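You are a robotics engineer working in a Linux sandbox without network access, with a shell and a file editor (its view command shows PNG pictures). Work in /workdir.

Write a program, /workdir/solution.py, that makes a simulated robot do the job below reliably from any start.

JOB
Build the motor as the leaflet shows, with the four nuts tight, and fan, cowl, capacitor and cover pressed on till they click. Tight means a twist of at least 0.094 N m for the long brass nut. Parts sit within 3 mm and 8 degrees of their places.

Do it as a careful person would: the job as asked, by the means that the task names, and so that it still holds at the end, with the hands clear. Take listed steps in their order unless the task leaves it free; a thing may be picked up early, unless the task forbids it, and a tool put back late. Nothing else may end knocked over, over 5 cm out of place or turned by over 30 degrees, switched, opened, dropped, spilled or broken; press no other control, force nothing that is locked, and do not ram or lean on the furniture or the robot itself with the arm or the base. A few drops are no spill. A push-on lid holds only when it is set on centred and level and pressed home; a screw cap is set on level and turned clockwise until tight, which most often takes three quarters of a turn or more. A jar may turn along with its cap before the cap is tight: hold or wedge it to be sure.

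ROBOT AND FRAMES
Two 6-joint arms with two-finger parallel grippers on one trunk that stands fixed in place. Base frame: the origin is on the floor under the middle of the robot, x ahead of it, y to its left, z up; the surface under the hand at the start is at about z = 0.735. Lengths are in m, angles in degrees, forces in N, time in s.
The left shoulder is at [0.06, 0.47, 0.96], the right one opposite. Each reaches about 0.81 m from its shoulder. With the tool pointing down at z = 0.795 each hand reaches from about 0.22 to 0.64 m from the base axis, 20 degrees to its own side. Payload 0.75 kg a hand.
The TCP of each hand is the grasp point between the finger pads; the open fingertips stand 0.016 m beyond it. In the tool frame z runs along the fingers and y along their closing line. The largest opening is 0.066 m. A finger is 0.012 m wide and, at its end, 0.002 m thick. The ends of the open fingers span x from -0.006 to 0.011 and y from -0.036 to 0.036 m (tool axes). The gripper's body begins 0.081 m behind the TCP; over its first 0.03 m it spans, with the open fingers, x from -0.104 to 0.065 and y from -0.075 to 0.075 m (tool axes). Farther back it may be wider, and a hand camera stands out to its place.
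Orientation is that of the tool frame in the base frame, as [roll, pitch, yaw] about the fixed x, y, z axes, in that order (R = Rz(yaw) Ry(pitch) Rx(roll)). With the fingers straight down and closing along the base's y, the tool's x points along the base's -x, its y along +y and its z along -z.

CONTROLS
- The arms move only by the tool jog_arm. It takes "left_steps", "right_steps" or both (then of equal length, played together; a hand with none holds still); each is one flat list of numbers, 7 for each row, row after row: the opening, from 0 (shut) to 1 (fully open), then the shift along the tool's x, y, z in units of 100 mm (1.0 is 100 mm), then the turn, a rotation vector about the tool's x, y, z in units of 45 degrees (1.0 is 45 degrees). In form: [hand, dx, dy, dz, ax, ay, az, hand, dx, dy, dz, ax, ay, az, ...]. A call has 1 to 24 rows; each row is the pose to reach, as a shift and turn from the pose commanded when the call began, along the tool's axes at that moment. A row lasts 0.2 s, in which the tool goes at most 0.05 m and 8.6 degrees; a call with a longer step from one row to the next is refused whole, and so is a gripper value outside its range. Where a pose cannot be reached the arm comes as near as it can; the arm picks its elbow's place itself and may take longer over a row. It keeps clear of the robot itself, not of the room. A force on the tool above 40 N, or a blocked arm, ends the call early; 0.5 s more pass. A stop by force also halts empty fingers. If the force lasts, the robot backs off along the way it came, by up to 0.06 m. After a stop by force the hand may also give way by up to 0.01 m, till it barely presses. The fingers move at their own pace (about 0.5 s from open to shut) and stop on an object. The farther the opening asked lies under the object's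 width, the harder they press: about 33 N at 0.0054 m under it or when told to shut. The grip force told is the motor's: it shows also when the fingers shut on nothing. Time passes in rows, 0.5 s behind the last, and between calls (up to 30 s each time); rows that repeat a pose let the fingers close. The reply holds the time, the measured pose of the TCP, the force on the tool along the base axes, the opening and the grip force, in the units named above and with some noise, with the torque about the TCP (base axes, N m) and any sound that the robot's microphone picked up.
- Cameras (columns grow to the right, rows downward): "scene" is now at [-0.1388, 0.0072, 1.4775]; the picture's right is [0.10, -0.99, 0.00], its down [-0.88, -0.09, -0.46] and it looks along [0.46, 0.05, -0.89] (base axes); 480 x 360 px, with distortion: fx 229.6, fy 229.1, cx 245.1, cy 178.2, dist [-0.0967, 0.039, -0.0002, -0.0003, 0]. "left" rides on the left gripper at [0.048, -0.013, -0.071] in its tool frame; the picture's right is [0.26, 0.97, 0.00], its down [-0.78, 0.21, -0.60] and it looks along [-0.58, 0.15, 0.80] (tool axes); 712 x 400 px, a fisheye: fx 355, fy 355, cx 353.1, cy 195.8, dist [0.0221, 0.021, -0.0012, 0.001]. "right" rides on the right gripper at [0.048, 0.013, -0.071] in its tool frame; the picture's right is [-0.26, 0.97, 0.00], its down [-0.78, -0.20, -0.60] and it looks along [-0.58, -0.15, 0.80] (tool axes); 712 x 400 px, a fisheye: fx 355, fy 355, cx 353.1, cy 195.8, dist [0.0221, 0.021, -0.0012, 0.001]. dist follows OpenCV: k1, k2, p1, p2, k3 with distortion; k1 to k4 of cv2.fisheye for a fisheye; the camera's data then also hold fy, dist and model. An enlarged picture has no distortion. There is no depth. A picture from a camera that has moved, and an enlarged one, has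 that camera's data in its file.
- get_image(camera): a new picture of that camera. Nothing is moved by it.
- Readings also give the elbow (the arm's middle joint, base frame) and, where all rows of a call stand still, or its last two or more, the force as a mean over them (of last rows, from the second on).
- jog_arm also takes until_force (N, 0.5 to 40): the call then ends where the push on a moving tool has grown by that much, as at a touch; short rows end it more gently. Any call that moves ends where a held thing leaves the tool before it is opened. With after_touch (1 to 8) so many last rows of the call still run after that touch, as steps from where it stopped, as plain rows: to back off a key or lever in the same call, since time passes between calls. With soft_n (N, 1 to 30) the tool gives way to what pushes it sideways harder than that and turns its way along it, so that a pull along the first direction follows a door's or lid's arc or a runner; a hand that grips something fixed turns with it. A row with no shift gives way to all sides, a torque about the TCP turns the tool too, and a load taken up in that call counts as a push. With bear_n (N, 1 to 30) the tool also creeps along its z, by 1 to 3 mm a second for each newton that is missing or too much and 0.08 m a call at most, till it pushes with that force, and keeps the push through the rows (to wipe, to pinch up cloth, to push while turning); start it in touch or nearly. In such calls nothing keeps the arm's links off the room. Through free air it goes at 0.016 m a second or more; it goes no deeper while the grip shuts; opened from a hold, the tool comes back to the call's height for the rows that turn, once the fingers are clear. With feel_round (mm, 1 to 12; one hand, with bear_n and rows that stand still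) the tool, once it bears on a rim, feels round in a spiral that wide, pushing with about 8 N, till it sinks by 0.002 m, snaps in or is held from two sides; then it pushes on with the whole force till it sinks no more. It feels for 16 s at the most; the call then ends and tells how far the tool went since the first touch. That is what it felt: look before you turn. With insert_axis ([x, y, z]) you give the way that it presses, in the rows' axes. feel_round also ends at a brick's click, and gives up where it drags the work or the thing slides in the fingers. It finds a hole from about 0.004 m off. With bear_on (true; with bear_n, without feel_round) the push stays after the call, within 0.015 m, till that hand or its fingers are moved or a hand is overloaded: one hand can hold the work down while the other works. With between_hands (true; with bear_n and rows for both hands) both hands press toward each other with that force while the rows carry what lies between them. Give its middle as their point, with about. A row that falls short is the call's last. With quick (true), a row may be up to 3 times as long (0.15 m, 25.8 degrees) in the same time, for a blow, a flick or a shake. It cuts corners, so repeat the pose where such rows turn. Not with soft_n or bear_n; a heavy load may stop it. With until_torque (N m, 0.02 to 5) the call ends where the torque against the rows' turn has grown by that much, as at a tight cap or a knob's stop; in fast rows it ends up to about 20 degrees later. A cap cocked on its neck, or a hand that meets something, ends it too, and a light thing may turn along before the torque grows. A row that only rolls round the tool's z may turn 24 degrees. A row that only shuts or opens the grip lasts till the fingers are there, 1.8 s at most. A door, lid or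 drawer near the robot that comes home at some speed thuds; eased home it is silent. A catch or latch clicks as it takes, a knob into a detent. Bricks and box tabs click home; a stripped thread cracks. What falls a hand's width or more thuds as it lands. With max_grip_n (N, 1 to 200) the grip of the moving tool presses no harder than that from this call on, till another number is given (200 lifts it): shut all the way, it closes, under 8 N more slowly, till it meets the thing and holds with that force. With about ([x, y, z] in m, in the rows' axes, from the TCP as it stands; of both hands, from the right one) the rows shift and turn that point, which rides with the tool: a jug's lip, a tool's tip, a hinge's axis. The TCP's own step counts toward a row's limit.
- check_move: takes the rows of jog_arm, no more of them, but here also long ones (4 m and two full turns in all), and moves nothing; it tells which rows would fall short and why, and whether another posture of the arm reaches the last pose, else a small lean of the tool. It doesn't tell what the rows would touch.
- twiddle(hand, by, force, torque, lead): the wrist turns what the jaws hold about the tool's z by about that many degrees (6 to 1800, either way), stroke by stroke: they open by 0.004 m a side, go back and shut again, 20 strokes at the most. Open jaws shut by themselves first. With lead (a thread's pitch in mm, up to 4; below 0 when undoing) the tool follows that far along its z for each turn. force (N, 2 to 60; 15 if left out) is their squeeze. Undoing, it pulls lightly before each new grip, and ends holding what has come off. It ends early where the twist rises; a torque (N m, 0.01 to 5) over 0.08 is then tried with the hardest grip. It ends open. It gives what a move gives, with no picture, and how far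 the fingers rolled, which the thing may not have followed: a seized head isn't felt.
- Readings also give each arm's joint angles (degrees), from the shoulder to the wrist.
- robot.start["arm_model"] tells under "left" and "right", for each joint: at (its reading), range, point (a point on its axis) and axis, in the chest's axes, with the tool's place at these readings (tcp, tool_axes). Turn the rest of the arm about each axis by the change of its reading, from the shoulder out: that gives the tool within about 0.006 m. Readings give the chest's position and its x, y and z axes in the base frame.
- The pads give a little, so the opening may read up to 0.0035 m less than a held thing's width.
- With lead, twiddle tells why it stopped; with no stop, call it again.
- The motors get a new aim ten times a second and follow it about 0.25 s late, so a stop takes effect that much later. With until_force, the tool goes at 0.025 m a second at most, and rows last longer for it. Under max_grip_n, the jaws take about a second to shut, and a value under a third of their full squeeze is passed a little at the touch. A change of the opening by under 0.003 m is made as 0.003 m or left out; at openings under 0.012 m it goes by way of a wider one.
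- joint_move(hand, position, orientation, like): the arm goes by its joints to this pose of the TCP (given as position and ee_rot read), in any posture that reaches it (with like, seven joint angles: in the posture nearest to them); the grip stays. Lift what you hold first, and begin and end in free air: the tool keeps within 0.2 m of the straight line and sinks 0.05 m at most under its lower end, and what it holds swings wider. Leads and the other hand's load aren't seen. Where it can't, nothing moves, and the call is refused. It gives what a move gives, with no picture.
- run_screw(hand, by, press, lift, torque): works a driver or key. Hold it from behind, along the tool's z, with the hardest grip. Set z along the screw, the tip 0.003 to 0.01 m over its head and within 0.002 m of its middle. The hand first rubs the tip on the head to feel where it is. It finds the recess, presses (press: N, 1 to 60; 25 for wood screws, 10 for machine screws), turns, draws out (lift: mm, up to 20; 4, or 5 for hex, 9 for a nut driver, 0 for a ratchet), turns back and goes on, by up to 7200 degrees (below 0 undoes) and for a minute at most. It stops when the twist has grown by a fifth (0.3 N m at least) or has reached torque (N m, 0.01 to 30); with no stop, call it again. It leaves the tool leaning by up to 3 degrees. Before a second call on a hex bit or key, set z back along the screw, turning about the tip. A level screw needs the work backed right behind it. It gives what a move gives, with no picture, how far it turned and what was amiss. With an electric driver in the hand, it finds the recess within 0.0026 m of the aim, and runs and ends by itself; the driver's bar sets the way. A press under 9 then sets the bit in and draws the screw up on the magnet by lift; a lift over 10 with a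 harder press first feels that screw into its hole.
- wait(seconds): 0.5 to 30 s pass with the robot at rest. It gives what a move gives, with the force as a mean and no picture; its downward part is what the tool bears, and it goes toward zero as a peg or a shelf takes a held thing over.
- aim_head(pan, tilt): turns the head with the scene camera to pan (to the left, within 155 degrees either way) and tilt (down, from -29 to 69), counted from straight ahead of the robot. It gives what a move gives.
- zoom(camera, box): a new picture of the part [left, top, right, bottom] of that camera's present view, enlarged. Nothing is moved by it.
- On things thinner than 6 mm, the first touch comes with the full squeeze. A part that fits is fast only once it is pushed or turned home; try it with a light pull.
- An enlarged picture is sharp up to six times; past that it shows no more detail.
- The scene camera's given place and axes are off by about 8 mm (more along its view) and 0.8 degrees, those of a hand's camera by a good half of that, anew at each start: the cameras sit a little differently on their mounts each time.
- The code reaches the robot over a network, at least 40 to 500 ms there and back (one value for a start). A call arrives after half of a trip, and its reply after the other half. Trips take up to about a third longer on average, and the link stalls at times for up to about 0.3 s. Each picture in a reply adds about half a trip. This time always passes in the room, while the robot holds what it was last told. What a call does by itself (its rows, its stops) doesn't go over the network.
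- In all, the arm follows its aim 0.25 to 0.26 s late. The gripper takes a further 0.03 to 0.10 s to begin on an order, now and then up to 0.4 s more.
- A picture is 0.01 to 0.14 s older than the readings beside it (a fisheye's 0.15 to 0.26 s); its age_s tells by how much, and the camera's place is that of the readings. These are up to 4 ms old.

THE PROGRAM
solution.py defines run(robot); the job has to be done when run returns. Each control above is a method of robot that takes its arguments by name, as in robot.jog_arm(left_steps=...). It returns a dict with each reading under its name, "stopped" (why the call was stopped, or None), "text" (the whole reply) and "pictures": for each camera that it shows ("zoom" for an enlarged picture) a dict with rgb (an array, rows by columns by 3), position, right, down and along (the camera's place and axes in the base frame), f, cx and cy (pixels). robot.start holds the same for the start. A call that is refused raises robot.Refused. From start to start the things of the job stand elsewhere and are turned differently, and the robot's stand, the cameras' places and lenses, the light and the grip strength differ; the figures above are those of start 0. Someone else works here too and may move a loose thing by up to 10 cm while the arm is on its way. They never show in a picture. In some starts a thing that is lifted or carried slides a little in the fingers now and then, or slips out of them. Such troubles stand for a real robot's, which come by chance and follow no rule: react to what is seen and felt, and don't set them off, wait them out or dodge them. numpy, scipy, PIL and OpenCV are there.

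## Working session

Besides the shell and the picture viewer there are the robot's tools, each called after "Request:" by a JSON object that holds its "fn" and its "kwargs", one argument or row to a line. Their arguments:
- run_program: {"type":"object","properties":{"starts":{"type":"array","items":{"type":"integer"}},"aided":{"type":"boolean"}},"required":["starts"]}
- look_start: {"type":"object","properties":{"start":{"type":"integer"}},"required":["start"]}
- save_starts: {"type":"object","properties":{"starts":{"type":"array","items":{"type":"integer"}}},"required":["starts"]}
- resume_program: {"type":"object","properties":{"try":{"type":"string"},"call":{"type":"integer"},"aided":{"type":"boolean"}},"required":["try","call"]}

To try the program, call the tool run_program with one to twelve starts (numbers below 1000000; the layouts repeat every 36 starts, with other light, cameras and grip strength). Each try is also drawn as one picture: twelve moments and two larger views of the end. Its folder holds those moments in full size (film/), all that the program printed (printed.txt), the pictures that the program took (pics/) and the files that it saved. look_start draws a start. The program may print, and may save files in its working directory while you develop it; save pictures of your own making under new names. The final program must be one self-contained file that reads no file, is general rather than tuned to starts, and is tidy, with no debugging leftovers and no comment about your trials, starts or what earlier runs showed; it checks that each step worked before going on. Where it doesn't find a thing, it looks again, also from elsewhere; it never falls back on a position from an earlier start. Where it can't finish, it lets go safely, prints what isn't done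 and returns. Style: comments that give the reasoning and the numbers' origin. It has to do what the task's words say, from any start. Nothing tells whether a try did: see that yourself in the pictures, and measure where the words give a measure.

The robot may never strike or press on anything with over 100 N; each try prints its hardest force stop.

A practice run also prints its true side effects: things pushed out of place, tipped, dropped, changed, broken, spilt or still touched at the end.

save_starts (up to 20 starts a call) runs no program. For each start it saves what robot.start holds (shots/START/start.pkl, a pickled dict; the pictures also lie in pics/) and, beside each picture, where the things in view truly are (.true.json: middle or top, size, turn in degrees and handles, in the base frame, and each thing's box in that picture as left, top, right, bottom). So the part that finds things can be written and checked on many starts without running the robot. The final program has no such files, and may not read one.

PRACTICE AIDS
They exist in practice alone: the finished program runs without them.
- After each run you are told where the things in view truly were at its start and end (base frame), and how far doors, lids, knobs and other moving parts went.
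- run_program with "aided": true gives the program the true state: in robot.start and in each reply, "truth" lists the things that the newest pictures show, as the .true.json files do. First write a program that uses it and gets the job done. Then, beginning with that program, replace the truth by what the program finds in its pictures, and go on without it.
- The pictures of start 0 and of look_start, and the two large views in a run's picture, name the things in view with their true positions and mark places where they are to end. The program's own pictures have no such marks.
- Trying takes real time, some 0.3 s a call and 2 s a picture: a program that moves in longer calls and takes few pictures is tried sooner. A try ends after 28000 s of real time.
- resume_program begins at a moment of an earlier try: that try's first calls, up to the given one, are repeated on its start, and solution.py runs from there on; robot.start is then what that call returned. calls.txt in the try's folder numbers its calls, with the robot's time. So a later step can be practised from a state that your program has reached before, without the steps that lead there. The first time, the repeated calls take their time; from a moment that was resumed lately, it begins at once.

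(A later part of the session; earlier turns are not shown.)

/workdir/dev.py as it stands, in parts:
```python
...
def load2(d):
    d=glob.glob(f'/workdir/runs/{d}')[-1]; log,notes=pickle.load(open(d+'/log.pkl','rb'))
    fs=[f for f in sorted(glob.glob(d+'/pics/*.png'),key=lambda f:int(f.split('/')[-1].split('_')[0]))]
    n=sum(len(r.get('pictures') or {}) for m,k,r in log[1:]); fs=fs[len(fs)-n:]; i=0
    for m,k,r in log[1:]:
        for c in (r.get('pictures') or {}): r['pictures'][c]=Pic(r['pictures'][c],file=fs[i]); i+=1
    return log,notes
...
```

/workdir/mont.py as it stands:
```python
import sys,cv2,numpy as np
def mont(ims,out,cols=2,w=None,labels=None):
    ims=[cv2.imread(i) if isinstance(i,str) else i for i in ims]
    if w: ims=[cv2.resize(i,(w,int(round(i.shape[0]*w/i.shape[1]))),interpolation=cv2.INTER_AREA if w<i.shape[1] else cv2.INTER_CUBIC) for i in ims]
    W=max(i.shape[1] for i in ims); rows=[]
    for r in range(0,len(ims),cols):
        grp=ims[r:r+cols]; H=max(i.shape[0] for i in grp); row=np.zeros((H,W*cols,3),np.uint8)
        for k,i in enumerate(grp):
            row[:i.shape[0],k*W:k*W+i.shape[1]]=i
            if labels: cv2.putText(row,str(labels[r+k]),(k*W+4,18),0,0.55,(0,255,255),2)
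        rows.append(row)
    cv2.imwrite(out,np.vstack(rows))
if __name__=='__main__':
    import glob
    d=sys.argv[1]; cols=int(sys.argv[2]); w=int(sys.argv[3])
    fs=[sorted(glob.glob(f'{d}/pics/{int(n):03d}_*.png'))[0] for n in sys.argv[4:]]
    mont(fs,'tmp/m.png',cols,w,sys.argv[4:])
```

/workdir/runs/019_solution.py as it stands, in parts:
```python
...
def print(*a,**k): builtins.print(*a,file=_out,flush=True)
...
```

```bash
cd /workdir && awk '/===== cover/,0' runs/019_start37/out.txt | grep -v "align\|^  File\|^    [a-z~^]" | cut -c1-170 | head -90; tail -5 runs/019_start37/printed.txt | cut -c1-1500
```

```text
===== cover t=2639 call 1341
  plan t=2639 cover right lean 0 head 60 cost 6.5 -> spot [-120.  -60.] lying False tilt 0
   locate [np.float64(0.84)] [ 3.17 -0.55 -1.75] [-5.3  -6.79 -2.45] at [-176.56 -200.74   -4.01] tilt 27.8
  plan t=2669 cover left lean 30 head -30 cost 6.8 -> spot [-120.  -60.] lying False tilt 0
   locate [np.float64(0.88)] [-2.23  1.44  0.77] [1.53 3.8  0.8 ] at [-178.79 -199.29   -3.24] tilt 24.0
  plan t=2702 cover left lean 25 head -45 cost 6.4 -> spot [-120.  -60.] lying False tilt 0
   grip [ 0.33  1.37 -1.12] [-0.03 -0.14  0.04] width 49.0 force 19.2
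   measure 0.80 [0.54 0.19 0.09] [ 0.19 -1.7  -0.14] at [-169.52 -207.25   29.41] tilt 25.7
  carry cover left lean 25 head -45 cost 5.1 -> spot [-120.  -60.] lying False tilt 0
   measure 0.75 [-0.69  0.56  0.63] [-1.1  -1.15 -0.01] at [-118.31  -64.05   27.24] tilt 1.4
  plan t=2761 cover right lean 25 head 88 cost 3.0
   locate [np.float64(0.93)] [ 3.29 -4.85 -0.51] [-0.52 -0.87  0.62] at [-116.71  -64.85   -0.51] tilt 1.0
  plan t=2774 cover right lean 25 head 88 cost 2.8
   grip [ 0.06 -0.08 -0.59] [ 0.05 -0.14 -0.12] width 49.0 force 19.2
   measure 0.80 [-0.34  0.71 -0.32] [0.89 0.31 0.  ] at [-115.74  -69.07   28.62] tilt 0.3
  carry cover right lean 25 head 88 cost 0.8
   track 0.54 [-0.42  1.36 -0.11] [ 0.03  0.09 -0.34] base [0.31 1.28]
   measure 0.74 [-0.12 -0.02  0.11] [0.19 0.36 0.26] at [  1.34 -72.8   64.03] tilt 0.7
   measure 0.79 [ 0.17 -0.11 -0.2 ] [-0.07  0.08 -0.03] at [  0.01 -72.77  36.57] tilt 0.1
   measure 0.91 [ 0.01 -0.07  0.98] [  0.21   1.14 179.89] at [  0.01 -72.07  28.58] tilt 0.7
  touch t=2832 cover right lean 20 head 58 cost 0.5
   track 0.65 [-0.38 -0.75  0.24] [0.04 0.05 0.05] base [-0.09  2.64]
   ! jog_arm {'heard': 'snap'}
===== capacitor t=2866 call 1434
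  plan t=2866 capacitor right lean 35 head 75 cost 5.9 -> spot [-120.  -60.] lying False tilt 8
   locate [np.float64(0.87)] [-1.24  0.62 -0.1 ] [0.2  0.26 0.  ] at [ 122.79 -110.4    -0.22] tilt 0.4
  plan t=2885 capacitor right lean 35 head 75 cost 5.9 -> spot [-120.  -60.] lying False tilt 8
   grip [-0.93 -0.02 -1.3 ] [0.1  0.12 0.23] width 23.8 force 19.1
   measure 0.90 [ 0.04  0.52 -0.28] [ 0.15  0.29 -0.  ] at [ 126.76 -107.35   26.85] tilt 0.5
  carry capacitor right lean 35 head 75 cost 4.3 -> spot [-120.  -60.] lying False tilt 8
   measure 0.92 [ 0.23 -0.49 -0.25] [ 0.07 -0.06  0.  ] at [-115.91  -70.24   25.7 ] tilt 7.7
  plan t=2924 capacitor left lean 5 head -85 cost 0.2
   locate [np.float64(0.95)] [-1.16 -0.24  0.04] [-0.01 -0.08 -0.  ] at [-121.16  -60.24    0.04] tilt 0.1
  plan t=2936 capacitor left lean 5 head -85 cost 0.2
   grip [1.8  0.21 1.45] [ 0.07  0.35 -0.33] width 23.4 force 19.2
   measure 0.96 [ 0.13 -0.29  0.09] [-0.02 -0.11  0.  ] at [-118.03  -66.85   30.62] tilt 0.3
  carry capacitor left lean 5 head -84 cost 0.2
   track 0.57 [0.41 0.24 0.47] [0.01 0.13 0.13] base [-0.48  1.89]
   measure 0.53 [ 0.22 -0.67 -0.46] [-0.49 -0.63  0.  ] at [ 0.49 72.36 58.3 ] tilt 0.7
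   measure 0.53 [ 0.22 -0.67 -0.46] [-0.49 -0.63  0.  ] at [ 0.49 72.36 58.3 ] tilt 0.7
   measure 0.68 [-0.61  1.15 -0.41] [ 1.15  0.81 -0.  ] at [-0.95 73.65 30.33] tilt 1.6
   measure 0.70 [-0.18 -0.1   0.11] [ 0.03  0.1  -0.  ] at [ 0.17 72.21 31.78] tilt 0.3
   measure 0.11 [-0.58  0.27  0.22] [0.62 0.61 7.5 ] at [-0.59 72.25  8.02] tilt 0.9
  touch t=2993 capacitor left lean 15 head -47 cost 0.3
   track 0.47 [0.27 0.32 0.34] [0.03 0.12 0.19] base [-0.48  1.89]
   measure 0.07 [-0.6  -0.7  -0.27] [-0.27  0.1   7.5 ] at [-0.58 71.28  7.53] tilt 0.3
  touch t=3025 capacitor left lean 15 head -47 cost 0.3
   track 0.48 [0.35 0.38 0.47] [0.1  0.05 0.17] base [-0.48  1.89]
   measure 0.10 [-0.62  0.72  3.1 ] [-1.21 -0.91  7.5 ] at [-0.65 72.69 10.9 ] tilt 1.5
  search capacitor [35.41 93.04 12.67]
  search patch of the bench [-100.  330.    0.]
  search patch of the bench [ 80. 330.   0.]
  search patch of the bench [-100.  110.    0.]
  search capacitor [85.16 93.34 12.21]
  search patch of the bench [ 80. 110.   0.]
  search patch of the bench [-100. -110.    0.]
  search capacitor [ 53.06 198.25  12.84]
  search patch of the bench [  80. -110.    0.]
  search patch of the bench [-100. -330.    0.]
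  search patch of the bench [  80. -330.    0.]
survey: missing ['capacitor'] []
  t=3129 the capacitor is stuck short of its place
survey: missing [] []
   track 0.48 [0.49 0.27 0.62] [0.01 0.11 0.27] base [-0.48  1.89]
   grip [ 2.7  -1.24  2.16] [ 0.69  0.12 -0.3 ] width 0.0 force 0.0
  t=3159 the fingers missed the capacitor
survey: missing [] []
   track 0.50 [ 0.17 -1.09  0.57] [ 0.06  0.1  -0.1 ] base [-0.48  1.89]
   measure 0.07 [ 0.14 -0.4  -0.31] [0.41 0.12 7.6 ] at [ 0.15 71.61  7.49] tilt 0.4
  touch t=3186 capacitor left lean 15 head -47 cost 0.3
   track 0.46 [0.08 1.03 0.34] [0.07 0.12 0.29] base [-0.3  0.8]
   measure 0.08 [-0.2   0.65 -0.25] [0.18 1.2  7.6 ] at [-0.23 72.65  7.55] tilt 1.2
  touch t=3218 capacitor left lean 15 head -47 cost 0.3
   track 0.46 [0.03 0.29 0.38] [0.09 0.03 0.02] base [-0.23  1.83]
   measure 0.08 [-0.98  0.26 -0.15] [-0.17  0.72  7.6 ] at [-0.98 72.23  7.65] tilt 0.7
survey: missing [] [('capac', [26, 65, 13], 89)]
  t=3255 the capacitor has not stayed in its place
survey: missing [] [('capac', [26, 65, 13], 89)]
  plan t=3255 capacitor left lean -50 head 58 cost 5.8
   locate [np.float64(0.1), np.float64(0.1), np.float64(0.08), np.float64(0.07)] [ -4.75  20.79 -12.67] [  0.03 126.13 128.36] at [21.16 85.85  0.08] tilt 0.2
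  t=3266 the capacitor is not where it was
FAILED capacitor Trouble('the capacitor is not where it was')
Traceback (most recent call last):
<run_path>.Trouble: the capacitor is not where it was

spri 176, bear 247, stat 305, roto 362, bear 418, shie 476, wash 742, nuts 2391, ring 2457, fan 2558, cowl 2639, cove 2866
calls 1681 real 6596 cpu 422
  t=3255 the capacitor has not stayed in its place
  t=3266 the capacitor is not where it was
FAILED capacitor Trouble('the capacitor is not where it was')
spri 176, bear 247, stat 305, roto 362, bear 418, shie 476, wash 742, nuts 2391, ring 2457, fan 2558, cowl 2639, cove 2866
calls 1681 real 6596 cpu 422
```

```bash
cd /workdir && awk '/===== capacitor/,0' runs/019_start37/out.txt | grep "sink\|press" | head -20; python3 - <<'E'
from dev import *
log,notes=load2('019_start37')
v=[n for n in notes if n[1]=='view']
print([(j,n[0],round(log[n[0]][2].get('time_s',0))) for j,n in enumerate(v) if n[2]['kind']=='capacitor'][:30])
for i in range(1470,1510):
    m,k,r=log[i]
    if 'left_position' in r and m not in('zoom',): print(i,m,round(r['time_s']),r['left_position'],r['left_gripper_width'],r.get('heard',''),r['left_contact_force'])
for i in range(1470,1530):
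    for t in log[i][2].get('truth',[]) or []:
        if 'capac' in str(t.get('name','')): print(i,{k:v for k,v in t.items() if k!='box'})
E
```

```text
    sink [-118.56  -68.18    0.6 ] short 2.8 [-0.9, -0.1, 3.9]
    sink [-117.95  -67.1     0.51] short 5.7 [-2.4, -2.1, 6.3]
    sink [ 0.2  71.85 25.57] short -0.2 [0.2, 0.1, 2.1]
    sink [ 0.2  71.95 25.27] short 5.7 [-2.6, 2.9, 10.4]
    sink [-0.15 72.5  25.83] short 0.2 [0.2, 0.0, 1.2]
    sink [ 0.06 71.76 20.11] short 0.3 [1.2, -0.6, 1.4]
    sink [ 1.25 70.24 16.58] short 2.5 [-0.2, -1.7, 3.5]
    sink [ 2.69 68.62 14.26] short 6.1 [1.1, -0.8, 5.7]
    press 6 [ 1.67 -2.96  5.95] [1.8, -0.8, 5.4]
    press 12 [ 0.8  -2.84  5.15] [1.3, -1.5, 10.9]
    press 18 [ 0.29 -2.99  3.85] [0.4, -3.1, 16.4]
    press 24 [-16.51  -2.75 -20.63] [0.0, -4.2, 4.4]
    sink [-0.19 71.61 26.83] short -0.0 [0.3, -0.1, 1.9]
    sink [-0.3  71.9  20.42] short -0.4 [1.6, -0.7, 1.7]
    sink [ 0.02 71.53 13.91] short -0.5 [0.1, -0.5, 1.1]
    sink [-0.28 71.63  8.51] short 0.6 [1.2, -1.0, 1.8]
    sink [-0.18 71.74  6.2 ] short -0.1 [0.9, -0.3, 1.2]
    press 6 [-2.54 -0.37 -4.6 ] [-0.7, -0.6, 4.1]
    sink [ 0.05 71.73 26.43] short 1.1 [1.3, -0.4, 0.9]
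    sink [-0.5  71.92 18.83] short -1.6 [0.1, -0.3, 1.7]
[(237, 1439, 0), (238, 1446, 0), (239, 1450, 0), (240, 1464, 0), (241, 1474, 0), (242, 1481, 0), (243, 1481, 0), (244, 1489, 0), (245, 1489, 0), (246, 1494, 0), (247, 1494, 0), (248, 1502, 0), (249, 1502, 0), (250, 1523, 0), (251, 1523, 0), (252, 1541, 0), (253, 1541, 0), (254, 1554, 0), (258, 1565, 0), (261, 1573, 0), (265, 1619, 0), (266, 1619, 0), (267, 1640, 0), (268, 1640, 0), (269, 1658, 0), (270, 1658, 0), (271, 1679, 0)]
1470 jog_arm 2946 [0.3765, -0.0081, 0.8203] 0.0371  [1.2, -0.6, 2.3]
1471 jog_arm 2949 [0.375, -0.0087, 0.8054] 0.0371  [0.3, -0.1, 1.9]
1472 jog_arm 2950 [0.3732, -0.0077, 0.8033] 0.0234  [-0.5, 3.2, 2.1]
1473 jog_arm 2952 [0.3736, -0.0081, 0.8338] 0.0234  [0.3, -0.2, -2.0]
1475 jog_arm 2955 [0.3717, 0.0016, 1.0021] 0.0234  [-0.1, -0.6, -1.5]
1476 jog_arm 2957 [0.4977, 0.1284, 1.0005] 0.0234  [6.8, -4.7, 2.8]
1477 jog_arm 2959 [0.4964, 0.1274, 0.8607] 0.0234  [6.3, -4.6, -1.2]
1479 jog_arm 2965 [0.4959, 0.1269, 0.8613] 0.0234  [5.5, -4.4, -0.2]
1482 jog_arm 2968 [0.5, 0.1267, 0.8618] 0.0234  [-5.0, 4.1, -0.5]
1483 jog_arm 2970 [0.499, 0.1264, 0.8495] 0.0234  [0.7, 0.3, 0.7]
1484 jog_arm 2972 [0.4969, 0.1262, 0.8349] 0.0234  [0.5, -0.4, 1.1]
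1485 jog_arm 2973 [0.4989, 0.1262, 0.8564] 0.0234  [-0.3, -0.4, -1.2]
1486 jog_arm 2975 [0.4963, 0.1272, 0.8456] 0.0234  [-2.2, 1.5, -0.2]
1487 jog_arm 2977 [0.4956, 0.1265, 0.8338] 0.0234  [1.2, -0.8, 0.6]
1490 jog_arm 2980 [0.5002, 0.1265, 0.8605] 0.0234  [0.4, 0.2, -3.6]
1491 jog_arm 2981 [0.4988, 0.126, 0.8508] 0.0234  [0.4, -0.6, 0.9]
1492 jog_arm 2983 [0.496, 0.1262, 0.8351] 0.0234  [0.3, -0.5, 0.6]
1495 jog_arm 2986 [0.496, 0.1259, 0.8289] 0.0234  [0.2, 0.1, 2.1]
1496 jog_arm 2988 [0.496, 0.126, 0.8286] 0.0234  [-2.6, 2.9, 10.4]
1497 jog_arm 2989 [0.4964, 0.1247, 0.8306] 0.0234  [1.5, -0.9, -1.1]
1498 jog_arm 2990 [0.4965, 0.1249, 0.8306] 0.0297  [0.0, 0.7, -1.0]
1499 wait 2992 [0.4965, 0.1249, 0.8307] 0.0297  [-0.1, 1.4, -0.4]
1500 jog_arm 2993 [0.4959, 0.1243, 0.8558] 0.0297  [0.0, -0.1, -1.6]
1503 jog_arm 2997 [0.497, 0.1238, 0.8574] 0.0073  [1.0, -0.8, -1.7]
1504 jog_arm 2998 [0.4972, 0.1233, 0.875] 0.0073  [0.0, 0.0, -1.7]
1505 jog_arm 3001 [0.5005, 0.1229, 0.8757] 0.0073  [5.0, -3.6, -1.6]
1507 jog_arm 3003 [0.5043, 0.1225, 0.8774] 0.0073  [-4.5, 2.6, -0.3]
1508 jog_arm 3004 [0.5033, 0.1225, 0.8648] 0.0073  [1.5, 0.3, 1.2]
1509 jog_arm 3006 [0.4993, 0.1232, 0.8493] 0.0073  [0.4, -0.7, 0.9]
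```

```bash
cd /workdir && python3 showv.py 019_start37 4 400 244-251
```

```text
Traceback (most recent call last):
  File "/workdir/showv.py", line 23, in <module>
    mont(ims,'tmp/m.png',cols,w,lab)
    ~~~~^^^^^^^^^^^^^^^^^^^^^^^^^^^^
  File "/workdir/mont.py", line 5, in mont
    W=max(i.shape[1] for i in ims); rows=[]
ValueError: max() iterable argument is empty
```

View /workdir/tmp/m.png

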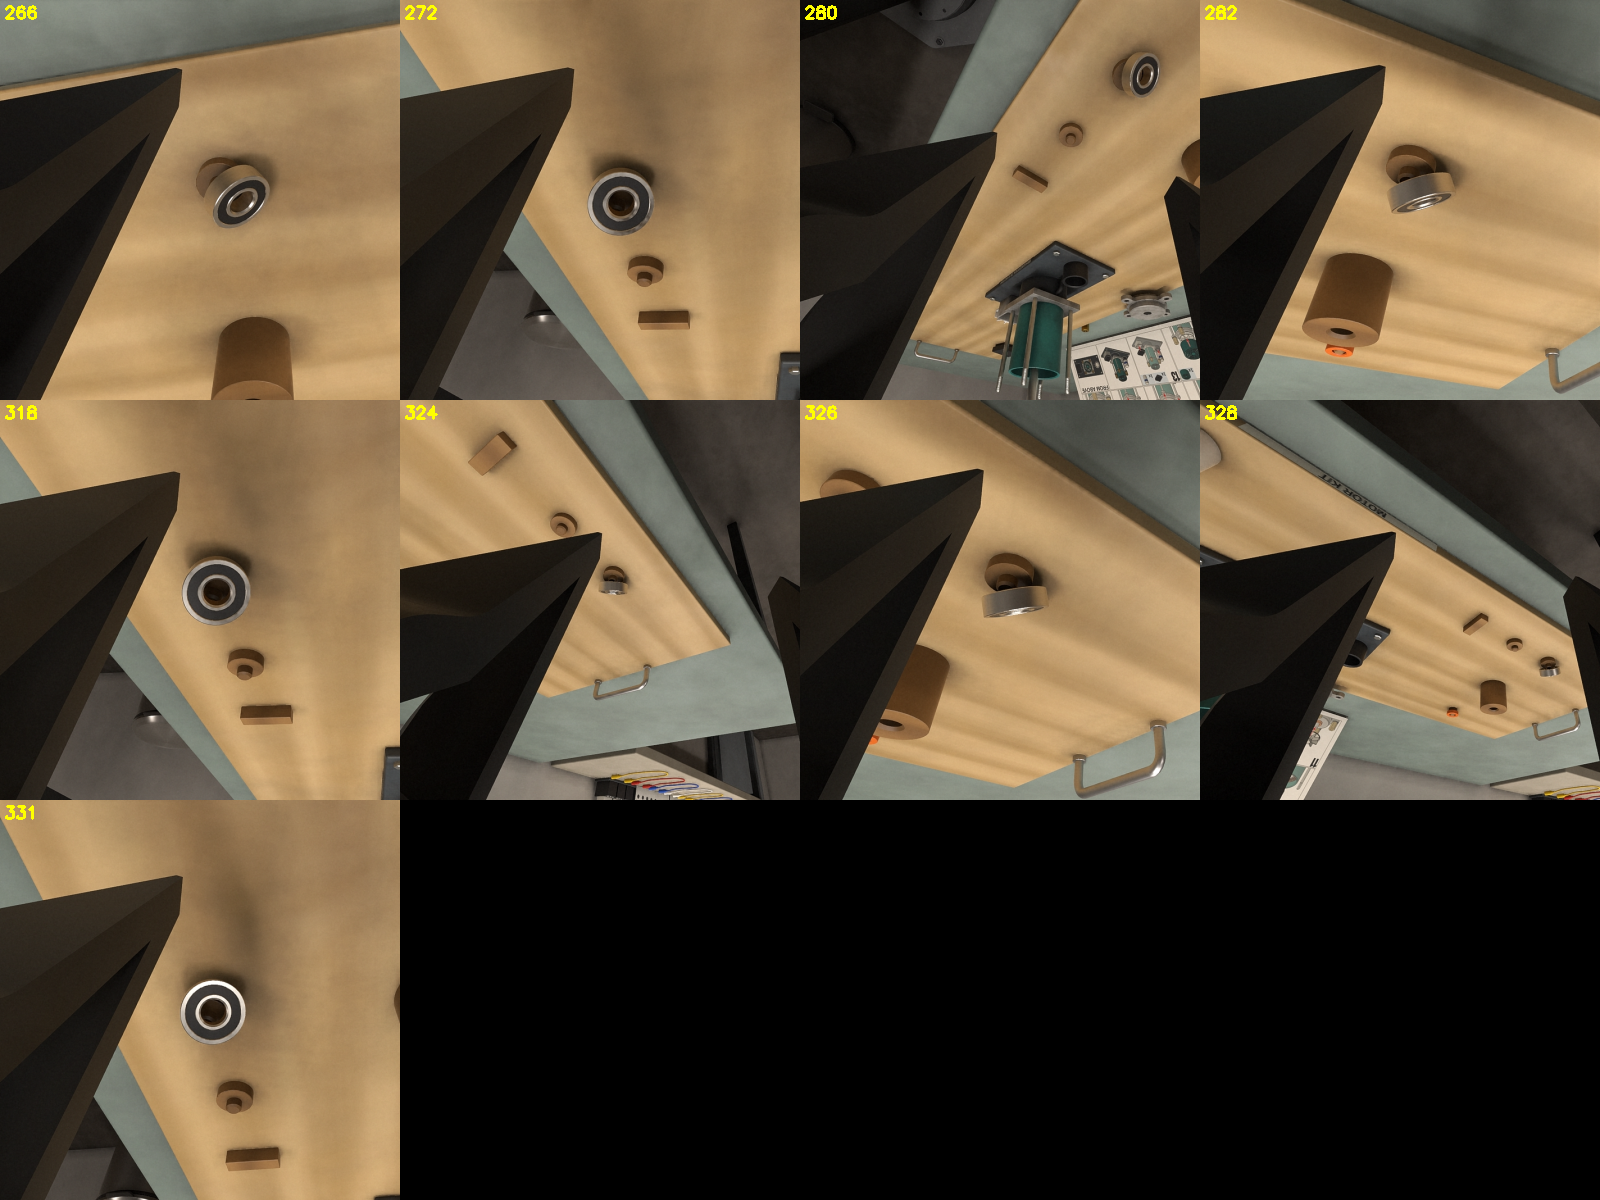

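```bash
cd /workdir && cat showv.py; python3 showv.py 019_start37 4 380 1489-1523
```

```text
"""[RAW=1|BASE=1] python3 showv.py RUN cols width i|i-j ...: views noted between calls with the fitted model"""
from dev import *
import os
KINDS={k.name:k for k in globals().values() if isinstance(k,Kind)}
def views_in(log,notes):
    pend=[]; out={}; used=set()
    pics=[i for i,l in enumerate(log) if l[2].get('pictures') and l[0] in('zoom','get_image')]
    vs=[n for n in notes if n[1] in('view','measure')]
    for j,n in enumerate(vs):
        if n[1]=='view':
            later=sum(1 for m in vs[j+1:j+3] if m[1]=='view' and m[0]==n[0]); i=[p for p in pics if p<=n[0]][-1-later]
            n=(i,n[1],n[2]); pend.append(n); out[i]=(n,n[2]['camera'],n[2]['T'],None)
        else:
            for v,c in zip(pend[-len(n[2]['cameras']):],n[2]['cameras']): out[v[0]]=(v,c,n[2]['T'],n[2]['agree'])
    return out
if __name__=='__main__':
    log,notes=load2(sys.argv[1]); cols,w=int(sys.argv[2]),int(sys.argv[3]); ims=[];lab=[]; out=views_in(log,notes)
    if len(sys.argv)==4: print(' '.join(f"{i}:{v[0][2]['kind'][:3]}" for i,v in out.items())); sys.exit()
    for i in [i for a in sys.argv[4:] for i in out if int(a.split('-')[0])<=i<=int(a.split('-')[-1])]:
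        n,c,T,ag=out[i]; v=noted_view(log,n); v.camera=c
        items=[] if os.environ.get('RAW') else [(KINDS[n[2]['kind']].shape,T),(BASE,np.eye(4)) if os.environ.get('BASE') else (fingers(n[2]['width']),n[2]['tool'])]
        ims.append(paint(v,items,gamma=.7)); lab.append(f"{i} {n[2]['kind'][:6]} {ag or 0:.2f}")
    mont(ims,'tmp/m.png',cols,w,lab)
```

View /workdir/tmp/m.png

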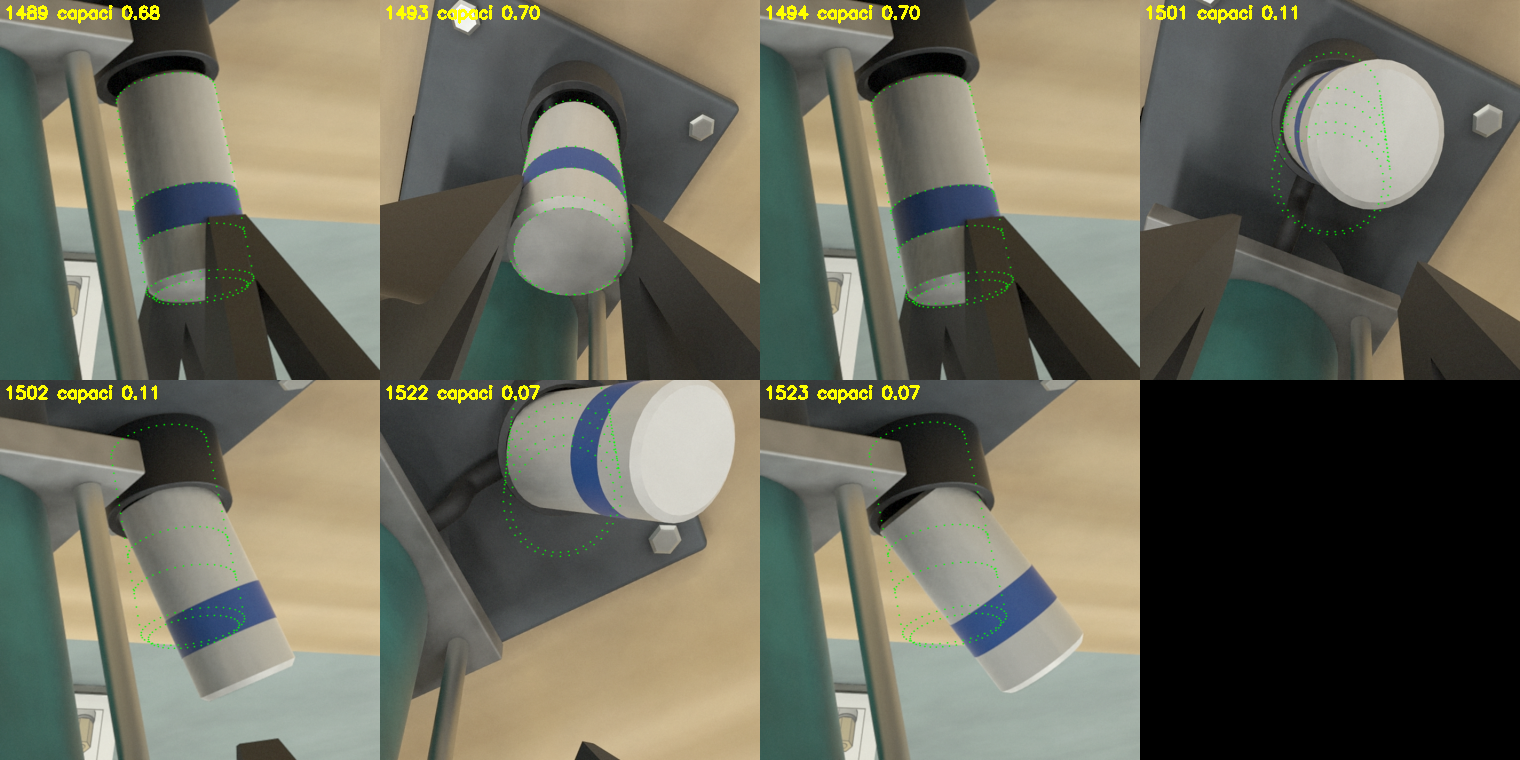

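```bash
cd /workdir && awk '/===== nuts/,/===== slinger/' runs/019_start39/out.txt | grep -v "align\|^  File\|^    [a-z~^]" | cut -c1-250 | tail -32; grep -i "nut" runs/019_start39/printed.txt | cut -c1-300 | tail
```

```text
  search patch of the bench [-100. -330.    0.]
  search patch of the bench [ 80. 110.   0.]
  search patch of the bench [-100. -110.    0.]
  search patch of the bench [-100.  330.    0.]
  search patch of the bench [  80. -330.    0.]
  search patch of the bench [-100.  110.    0.]
survey: missing ['slinger ring'] [('cowl', [112, -295, 0], 1), ('cover', [-48, -299, 0], 1), ('fan', [-146, -378, 0], 1), ('capac', [32, -145, 0], 1), ('nut', [79, -117, 0], 1), ('nut', [-183, -260, -12], 1)]
  plan t=1779 nut right lean 35 head 60 cost 7.9
   locate [0.0, -0.08, -0.08, -0.12] [0. 0. 0.] [0. 0. 0.] at [  78.7  -117.16   -0.13] tilt 1.0
  t=1791 the nut is not where it was
  search nut [  78.54 -117.15    8.87]
  search nut [-182.78 -260.22   -3.11]
  search patch of the bench [  80. -110.    0.]
  search patch of the bench [ 80. 330.   0.]
  search patch of the bench [-100. -330.    0.]
  search patch of the bench [ 80. 110.   0.]
  search patch of the bench [-100. -110.    0.]
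  search patch of the bench [-100.  330.    0.]
  search patch of the bench [  80. -330.    0.]
  search patch of the bench [-100.  110.    0.]
survey: missing ['slinger ring'] [('cowl', [112, -295, 0], 1), ('cover', [-48, -299, 0], 1), ('fan', [-146, -378, 0], 1), ('capac', [32, -145, 0], 1), ('nut', [79, -117, 0], 1), ('nut', [-183, -260, -12], 1)]
  plan t=1865 nut right lean 35 head 60 cost 7.9
   locate [0.0, -0.08, -0.08, -0.12] [0. 0. 0.] [0. 0. 0.] at [  78.7  -117.16   -0.13] tilt 1.0
  t=1875 the nut is not where it was
FAILED nuts Trouble('the nut is not where it was')
Traceback (most recent call last):
<run_path>.Trouble: the nut is not where it was

===== slinger ring t=1881 call 959
  t=1601 the nut is not where it was
  t=1684 the nut is not where it was
  t=1791 the nut is not where it was
  t=1875 the nut is not where it was
FAILED nuts Trouble('the nut is not where it was')
```

```bash
cd /workdir && awk '/===== washers/,/===== nuts/' runs/019_start40/out.txt | grep -v "align\|^  File\|^    [a-rt-z~^]" | cut -c1-170 | head -100
```

```text
===== washers t=875 call 468
  plan t=875 washer right lean 50 head 53 cost 5.8
   locate [np.float64(0.84)] [-2.15  1.44 -0.29] [ 0.2   0.38 -0.  ] at [-132.15 -196.56    7.71] tilt 0.4
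  plan t=893 washer right lean 50 head 53 cost 5.9
   grip [0.93 0.87 0.8 ] [-0.08  0.06  0.18] width 13.3 force 8.4
   measure 0.56 [0.61 0.81 0.37] [1.24 0.26 0.  ] at [-133.42 -192.56   39.61] tilt 1.6
   measure 0.69 [ 1.53 -1.25  4.77] [3.45 8.88 0.28] at [-132.53 -194.62   44.01] tilt 9.9
  carry washer right lean 50 head 38 cost 7.5
   track 0.60 [-0.76 -0.83 -0.4 ] [-0.05 -0.06 -0.7 ] base [ 0.78 -0.62]
   measure 0.62 [ 0.11  2.4  -3.27] [-3.23 -0.48 -0.  ] at [ 27.51  31.44 156.15] tilt 2.9
  t=916 the washer has shifted in the fingers
   measure 0.78 [-0.2  -0.45 -0.24] [0.86 0.44 0.  ] at [ 27.31  30.99 155.91] tilt 2.0
  carry washer right lean 50 head 52 cost 5.4
   track 0.61 [-0.45  0.94 -0.16] [ 0.02 -0.03 -0.21] base [ 0.01 -1.46]
   measure 0.65 [0.41 0.19 0.13] [-1.49 -0.88 -0.  ] at [ 28.59  27.91 161.37] tilt 1.8
   measure 0.42 [ 0.53 -0.02  0.55] [-2.4   1.17 -0.  ] at [ 28.67  28.57 135.36] tilt 2.7
   measure 0.88 [ 0.69  0.45 -1.37] [10.01 -9.11 -0.19] at [ 28.82  29.03 133.44] tilt 13.6
  t=931 the washer has shifted in the fingers
  search bearing [210.54 272.48  -0.9 ]
  search patch of the bench [ 80. 330.   0.]
  search patch of the bench [ 80. 110.   0.]
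  search patch of the bench [-100.  330.    0.]
  search patch of the bench [-100.  110.    0.]
  search bearing [-184.      5.11   -0.59]
  search patch of the bench [  80. -110.    0.]
  search patch of the bench [-100. -110.    0.]
  search bearing [-186.98  -64.62    0.32]
  search patch of the bench [  80. -330.    0.]
  search patch of the bench [-100. -330.    0.]
survey: missing ['bearing', 'slinger ring'] [('washe', [-206, -470, 299], 45), ('cowl', [153, -291, 0], 0), ('cover', [-106, -356, 0], 2), ('fan', [-157, -89, 0], 1), ('c
   measure 0.82 [ 0.07  0.5  -0.26] [-0.15  0.75  0.  ] at [-204.67 -471.39  298.66] tilt 45.8
  carry washer right lean 50 head 58 cost 8.6 -> spot [-120.    0.] lying False tilt 30
   measure 0.69 [ 1.05  0.68 -1.11] [-1.21  2.45  0.  ] at [-120.05    0.23   27.1 ] tilt 32.3
    sink [-119.85    0.36    2.03] short -0.7 [-1.7, -1.5, 1.4]
  plan t=1027 washer left lean 40 head -38 cost 2.5
   locate [np.float64(0.95)] [-1.9  -2.16 -0.14] [-0.12  0.23  0.  ] at [-121.9    -2.16   -0.14] tilt 0.3
  plan t=1042 washer left lean 40 head -38 cost 2.5
   grip [ 0.35  0.49 -1.27] [-0.13  0.2  -0.33] width 13.1 force 8.7
   measure 0.80 [ 1.06  0.83 -0.6 ] [ 0.18 -0.57  0.  ] at [-120.8     0.76   27.56] tilt 0.5
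  carry washer left lean 40 head -37 cost 0.0
   track 0.50 [ 0.94 -0.24 -0.33] [-0.02  0.01  0.53] base [-0.44 -0.52]
   measure 0.67 [-1.72  0.53  0.76] [-0.68  0.92 -0.  ] at [ 25.38  28.59 159.86] tilt 1.0
   measure 0.79 [-0.04  0.1   0.38] [ 0.95 -0.14  0.  ] at [ 27.54  27.58 134.3 ] tilt 1.2
   measure 0.83 [-0.1  -0.11 -0.03] [ 0.06 -0.09 -0.  ] at [ 27.68  27.73 134.1 ] tilt 0.1
    sink [ 27.61  28.16 128.64] short -0.7 [-0.9, 1.3, 1.5]
   measure 0.81 [0.21 0.05 0.39] [1.5 1.4 0. ] at [ 27.83  28.22 129.02] tilt 2.2
   measure 0.93 [ 0.04  0.54 -0.26] [ 1.12  0.4  15.  ] at [ 28.04  28.54 119.24] tilt 1.2
  plan t=1098 washer right lean 30 head 45 cost 1.9
   locate [np.float64(0.75)] [-1.32  0.7  -0.23] [ 0.08  0.3  -0.  ] at [-131.32 -149.3     7.77] tilt 0.3
  plan t=1113 washer right lean 30 head 45 cost 1.9
   grip [-0.81 -0.03  0.25] [-0.12 -0.24  0.19] width 14.4 force 10.4
   measure 0.74 [ 0.14  0.47 -0.21] [ 1.42 -0.27 -0.  ] at [-131.92 -148.21   37.97] tilt 1.5
  carry washer right lean 30 head 45 cost 0.0
   track 0.59 [-0.55 -0.23 -0.02] [ 0.04  0.01 -0.01] base [ 0.5  -0.77]
   measure 0.75 [ 0.59 -0.02 -0.14] [ 0.49 -0.85 -0.  ] at [-26.78 -28.94 159.69] tilt 1.3
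   measure 0.67 [0.   0.61 0.08] [ 0.13 -0.01  0.  ] at [-27.88 -27.63 134.38] tilt 0.3
    sink [-28.43 -27.5  129.49] short 0.2 [0.2, 1.0, 2.2]
   measure 0.68 [ 0.71 -0.07 -0.03] [ 0.51 -0.59  0.  ] at [-27.72 -27.57 129.47] tilt 1.1
   measure 0.73 [-0.02  0.04 -0.54] [ 0.84 -1.39 44.99] at [-28.02 -27.96 118.96] tilt 1.6
  plan t=1162 washer right lean 40 head 30 cost 5.4
   locate [np.float64(0.76)] [-1.56  1.31 -0.25] [ 0.3   0.37 -0.  ] at [-131.56 -244.69    7.75] tilt 0.5
  plan t=1176 washer right lean 40 head 30 cost 5.6
   grip [0.3  0.51 0.32] [0.18 0.13 0.13] width 14.0 force 11.4
   measure 0.78 [ 0.51  0.55 -0.23] [-0.83 -0.2   0.  ] at [-132.06 -243.71   36.4 ] tilt 0.4
  carry washer right lean 40 head 22 cost 1.6
   track 0.51 [-0.95  0.3   0.21] [ 0.01  0.04 -0.24] base [ 0.5  -0.77]
   measure 0.79 [-1.18  0.49  0.03] [ 0.67  0.23 -0.  ] at [-29.15  29.12 160.36] tilt 0.8
   measure 0.66 [ 0.48  0.23 -0.21] [ 0.37  2.   -0.  ] at [-27.69  28.7  134.6 ] tilt 2.2
   measure 0.76 [ 0.11 -0.53 -0.15] [-0.36 -2.12  0.  ] at [-27.95  27.45 135.52] tilt 2.3
    sink [-26.43  27.45 131.59] short 2.1 [-0.6, -0.6, 2.4]
    sink [-26.19  27.56 130.79] short 1.5 [0.2, -0.6, 3.5]
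    sink [-25.97  27.76 130.81] short 3.5 [-1.1, -2.0, 5.2]
    sink [-25.86  27.99 130.74] short 5.5 [0.1, -1.0, 5.3]
    sink [-25.36  28.61 128.37] short 5.1 [0.7, -0.2, 4.4]
   measure 0.56 [-1.2   1.43  0.07] [-0.34 -0.58  0.  ] at [-26.56  30.03 128.44] tilt 3.4
   measure 0.68 [2.74 3.11 1.11] [-9.39 22.6  -0.37] at [-22.62  31.72 129.48] tilt 21.8
   ! jog_arm {'heard': 'thud'}
   measure 0.33 [-0.51  0.19  7.09] [ 2.33 -0.25 30.  ] at [-28.51  28.18 126.59] tilt 2.3
  touch t=1222 washer left lean 30 head -38 cost 4.2
   track 0.55 [0.8  0.32 0.19] [0.09 0.11 0.22] base [-0.45 -0.47]
    sink [-27.65  27.85 128.67] short 0.4 [-0.7, -0.9, 1.5]
    sink [-28.19  28.37 121.84] short -0.8 [0.3, 0.6, 2.2]
    sink [-28.28  28.19 117.33] short -0.7 [2.0, -1.0, 1.9]
   measure 0.27 [-0.34 -0.3  -0.19] [-0.13  2.15 30.01] at [-28.34  27.7  119.31] tilt 2.1
  touch t=1256 washer left lean 30 head -37 cost 4.2
   track 0.56 [ 0.91 -0.02  0.35] [ 0.09  0.   -0.05] base [ 0.35 -0.15]
    sink [-27.01  27.57 129.84] short 0.9 [-0.4, 0.1, 0.3]
    sink [-27.83  27.96 124.03] short 0.2 [0.3, -0.1, 1.1]
    sink [-28.05  27.75 117.72] short -0.3 [0.2, -0.8, 2.1]
   measure 0.35 [ 0.17 -0.84  9.13] [-0.34 -3.19 29.97] at [-27.83  27.16 128.63] tilt 3.2
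  search bearing [210.54 272.48  -0.9 ]
  search patch of the bench [ 80. 330.   0.]
  search washer [160.63 136.13  -5.17]
  search washer [ 160.85 -126.52   -5.11]
  search patch of the bench [ 80. 110.   0.]
  search washer [166.1   72.96  -6.29]
  search patch of the bench [-100.  330.    0.]
  search patch of the bench [-100.  110.    0.]
  search patch of the bench [  80. -110.    0.]
  search bearing [212.14 257.66  -3.1 ]
```

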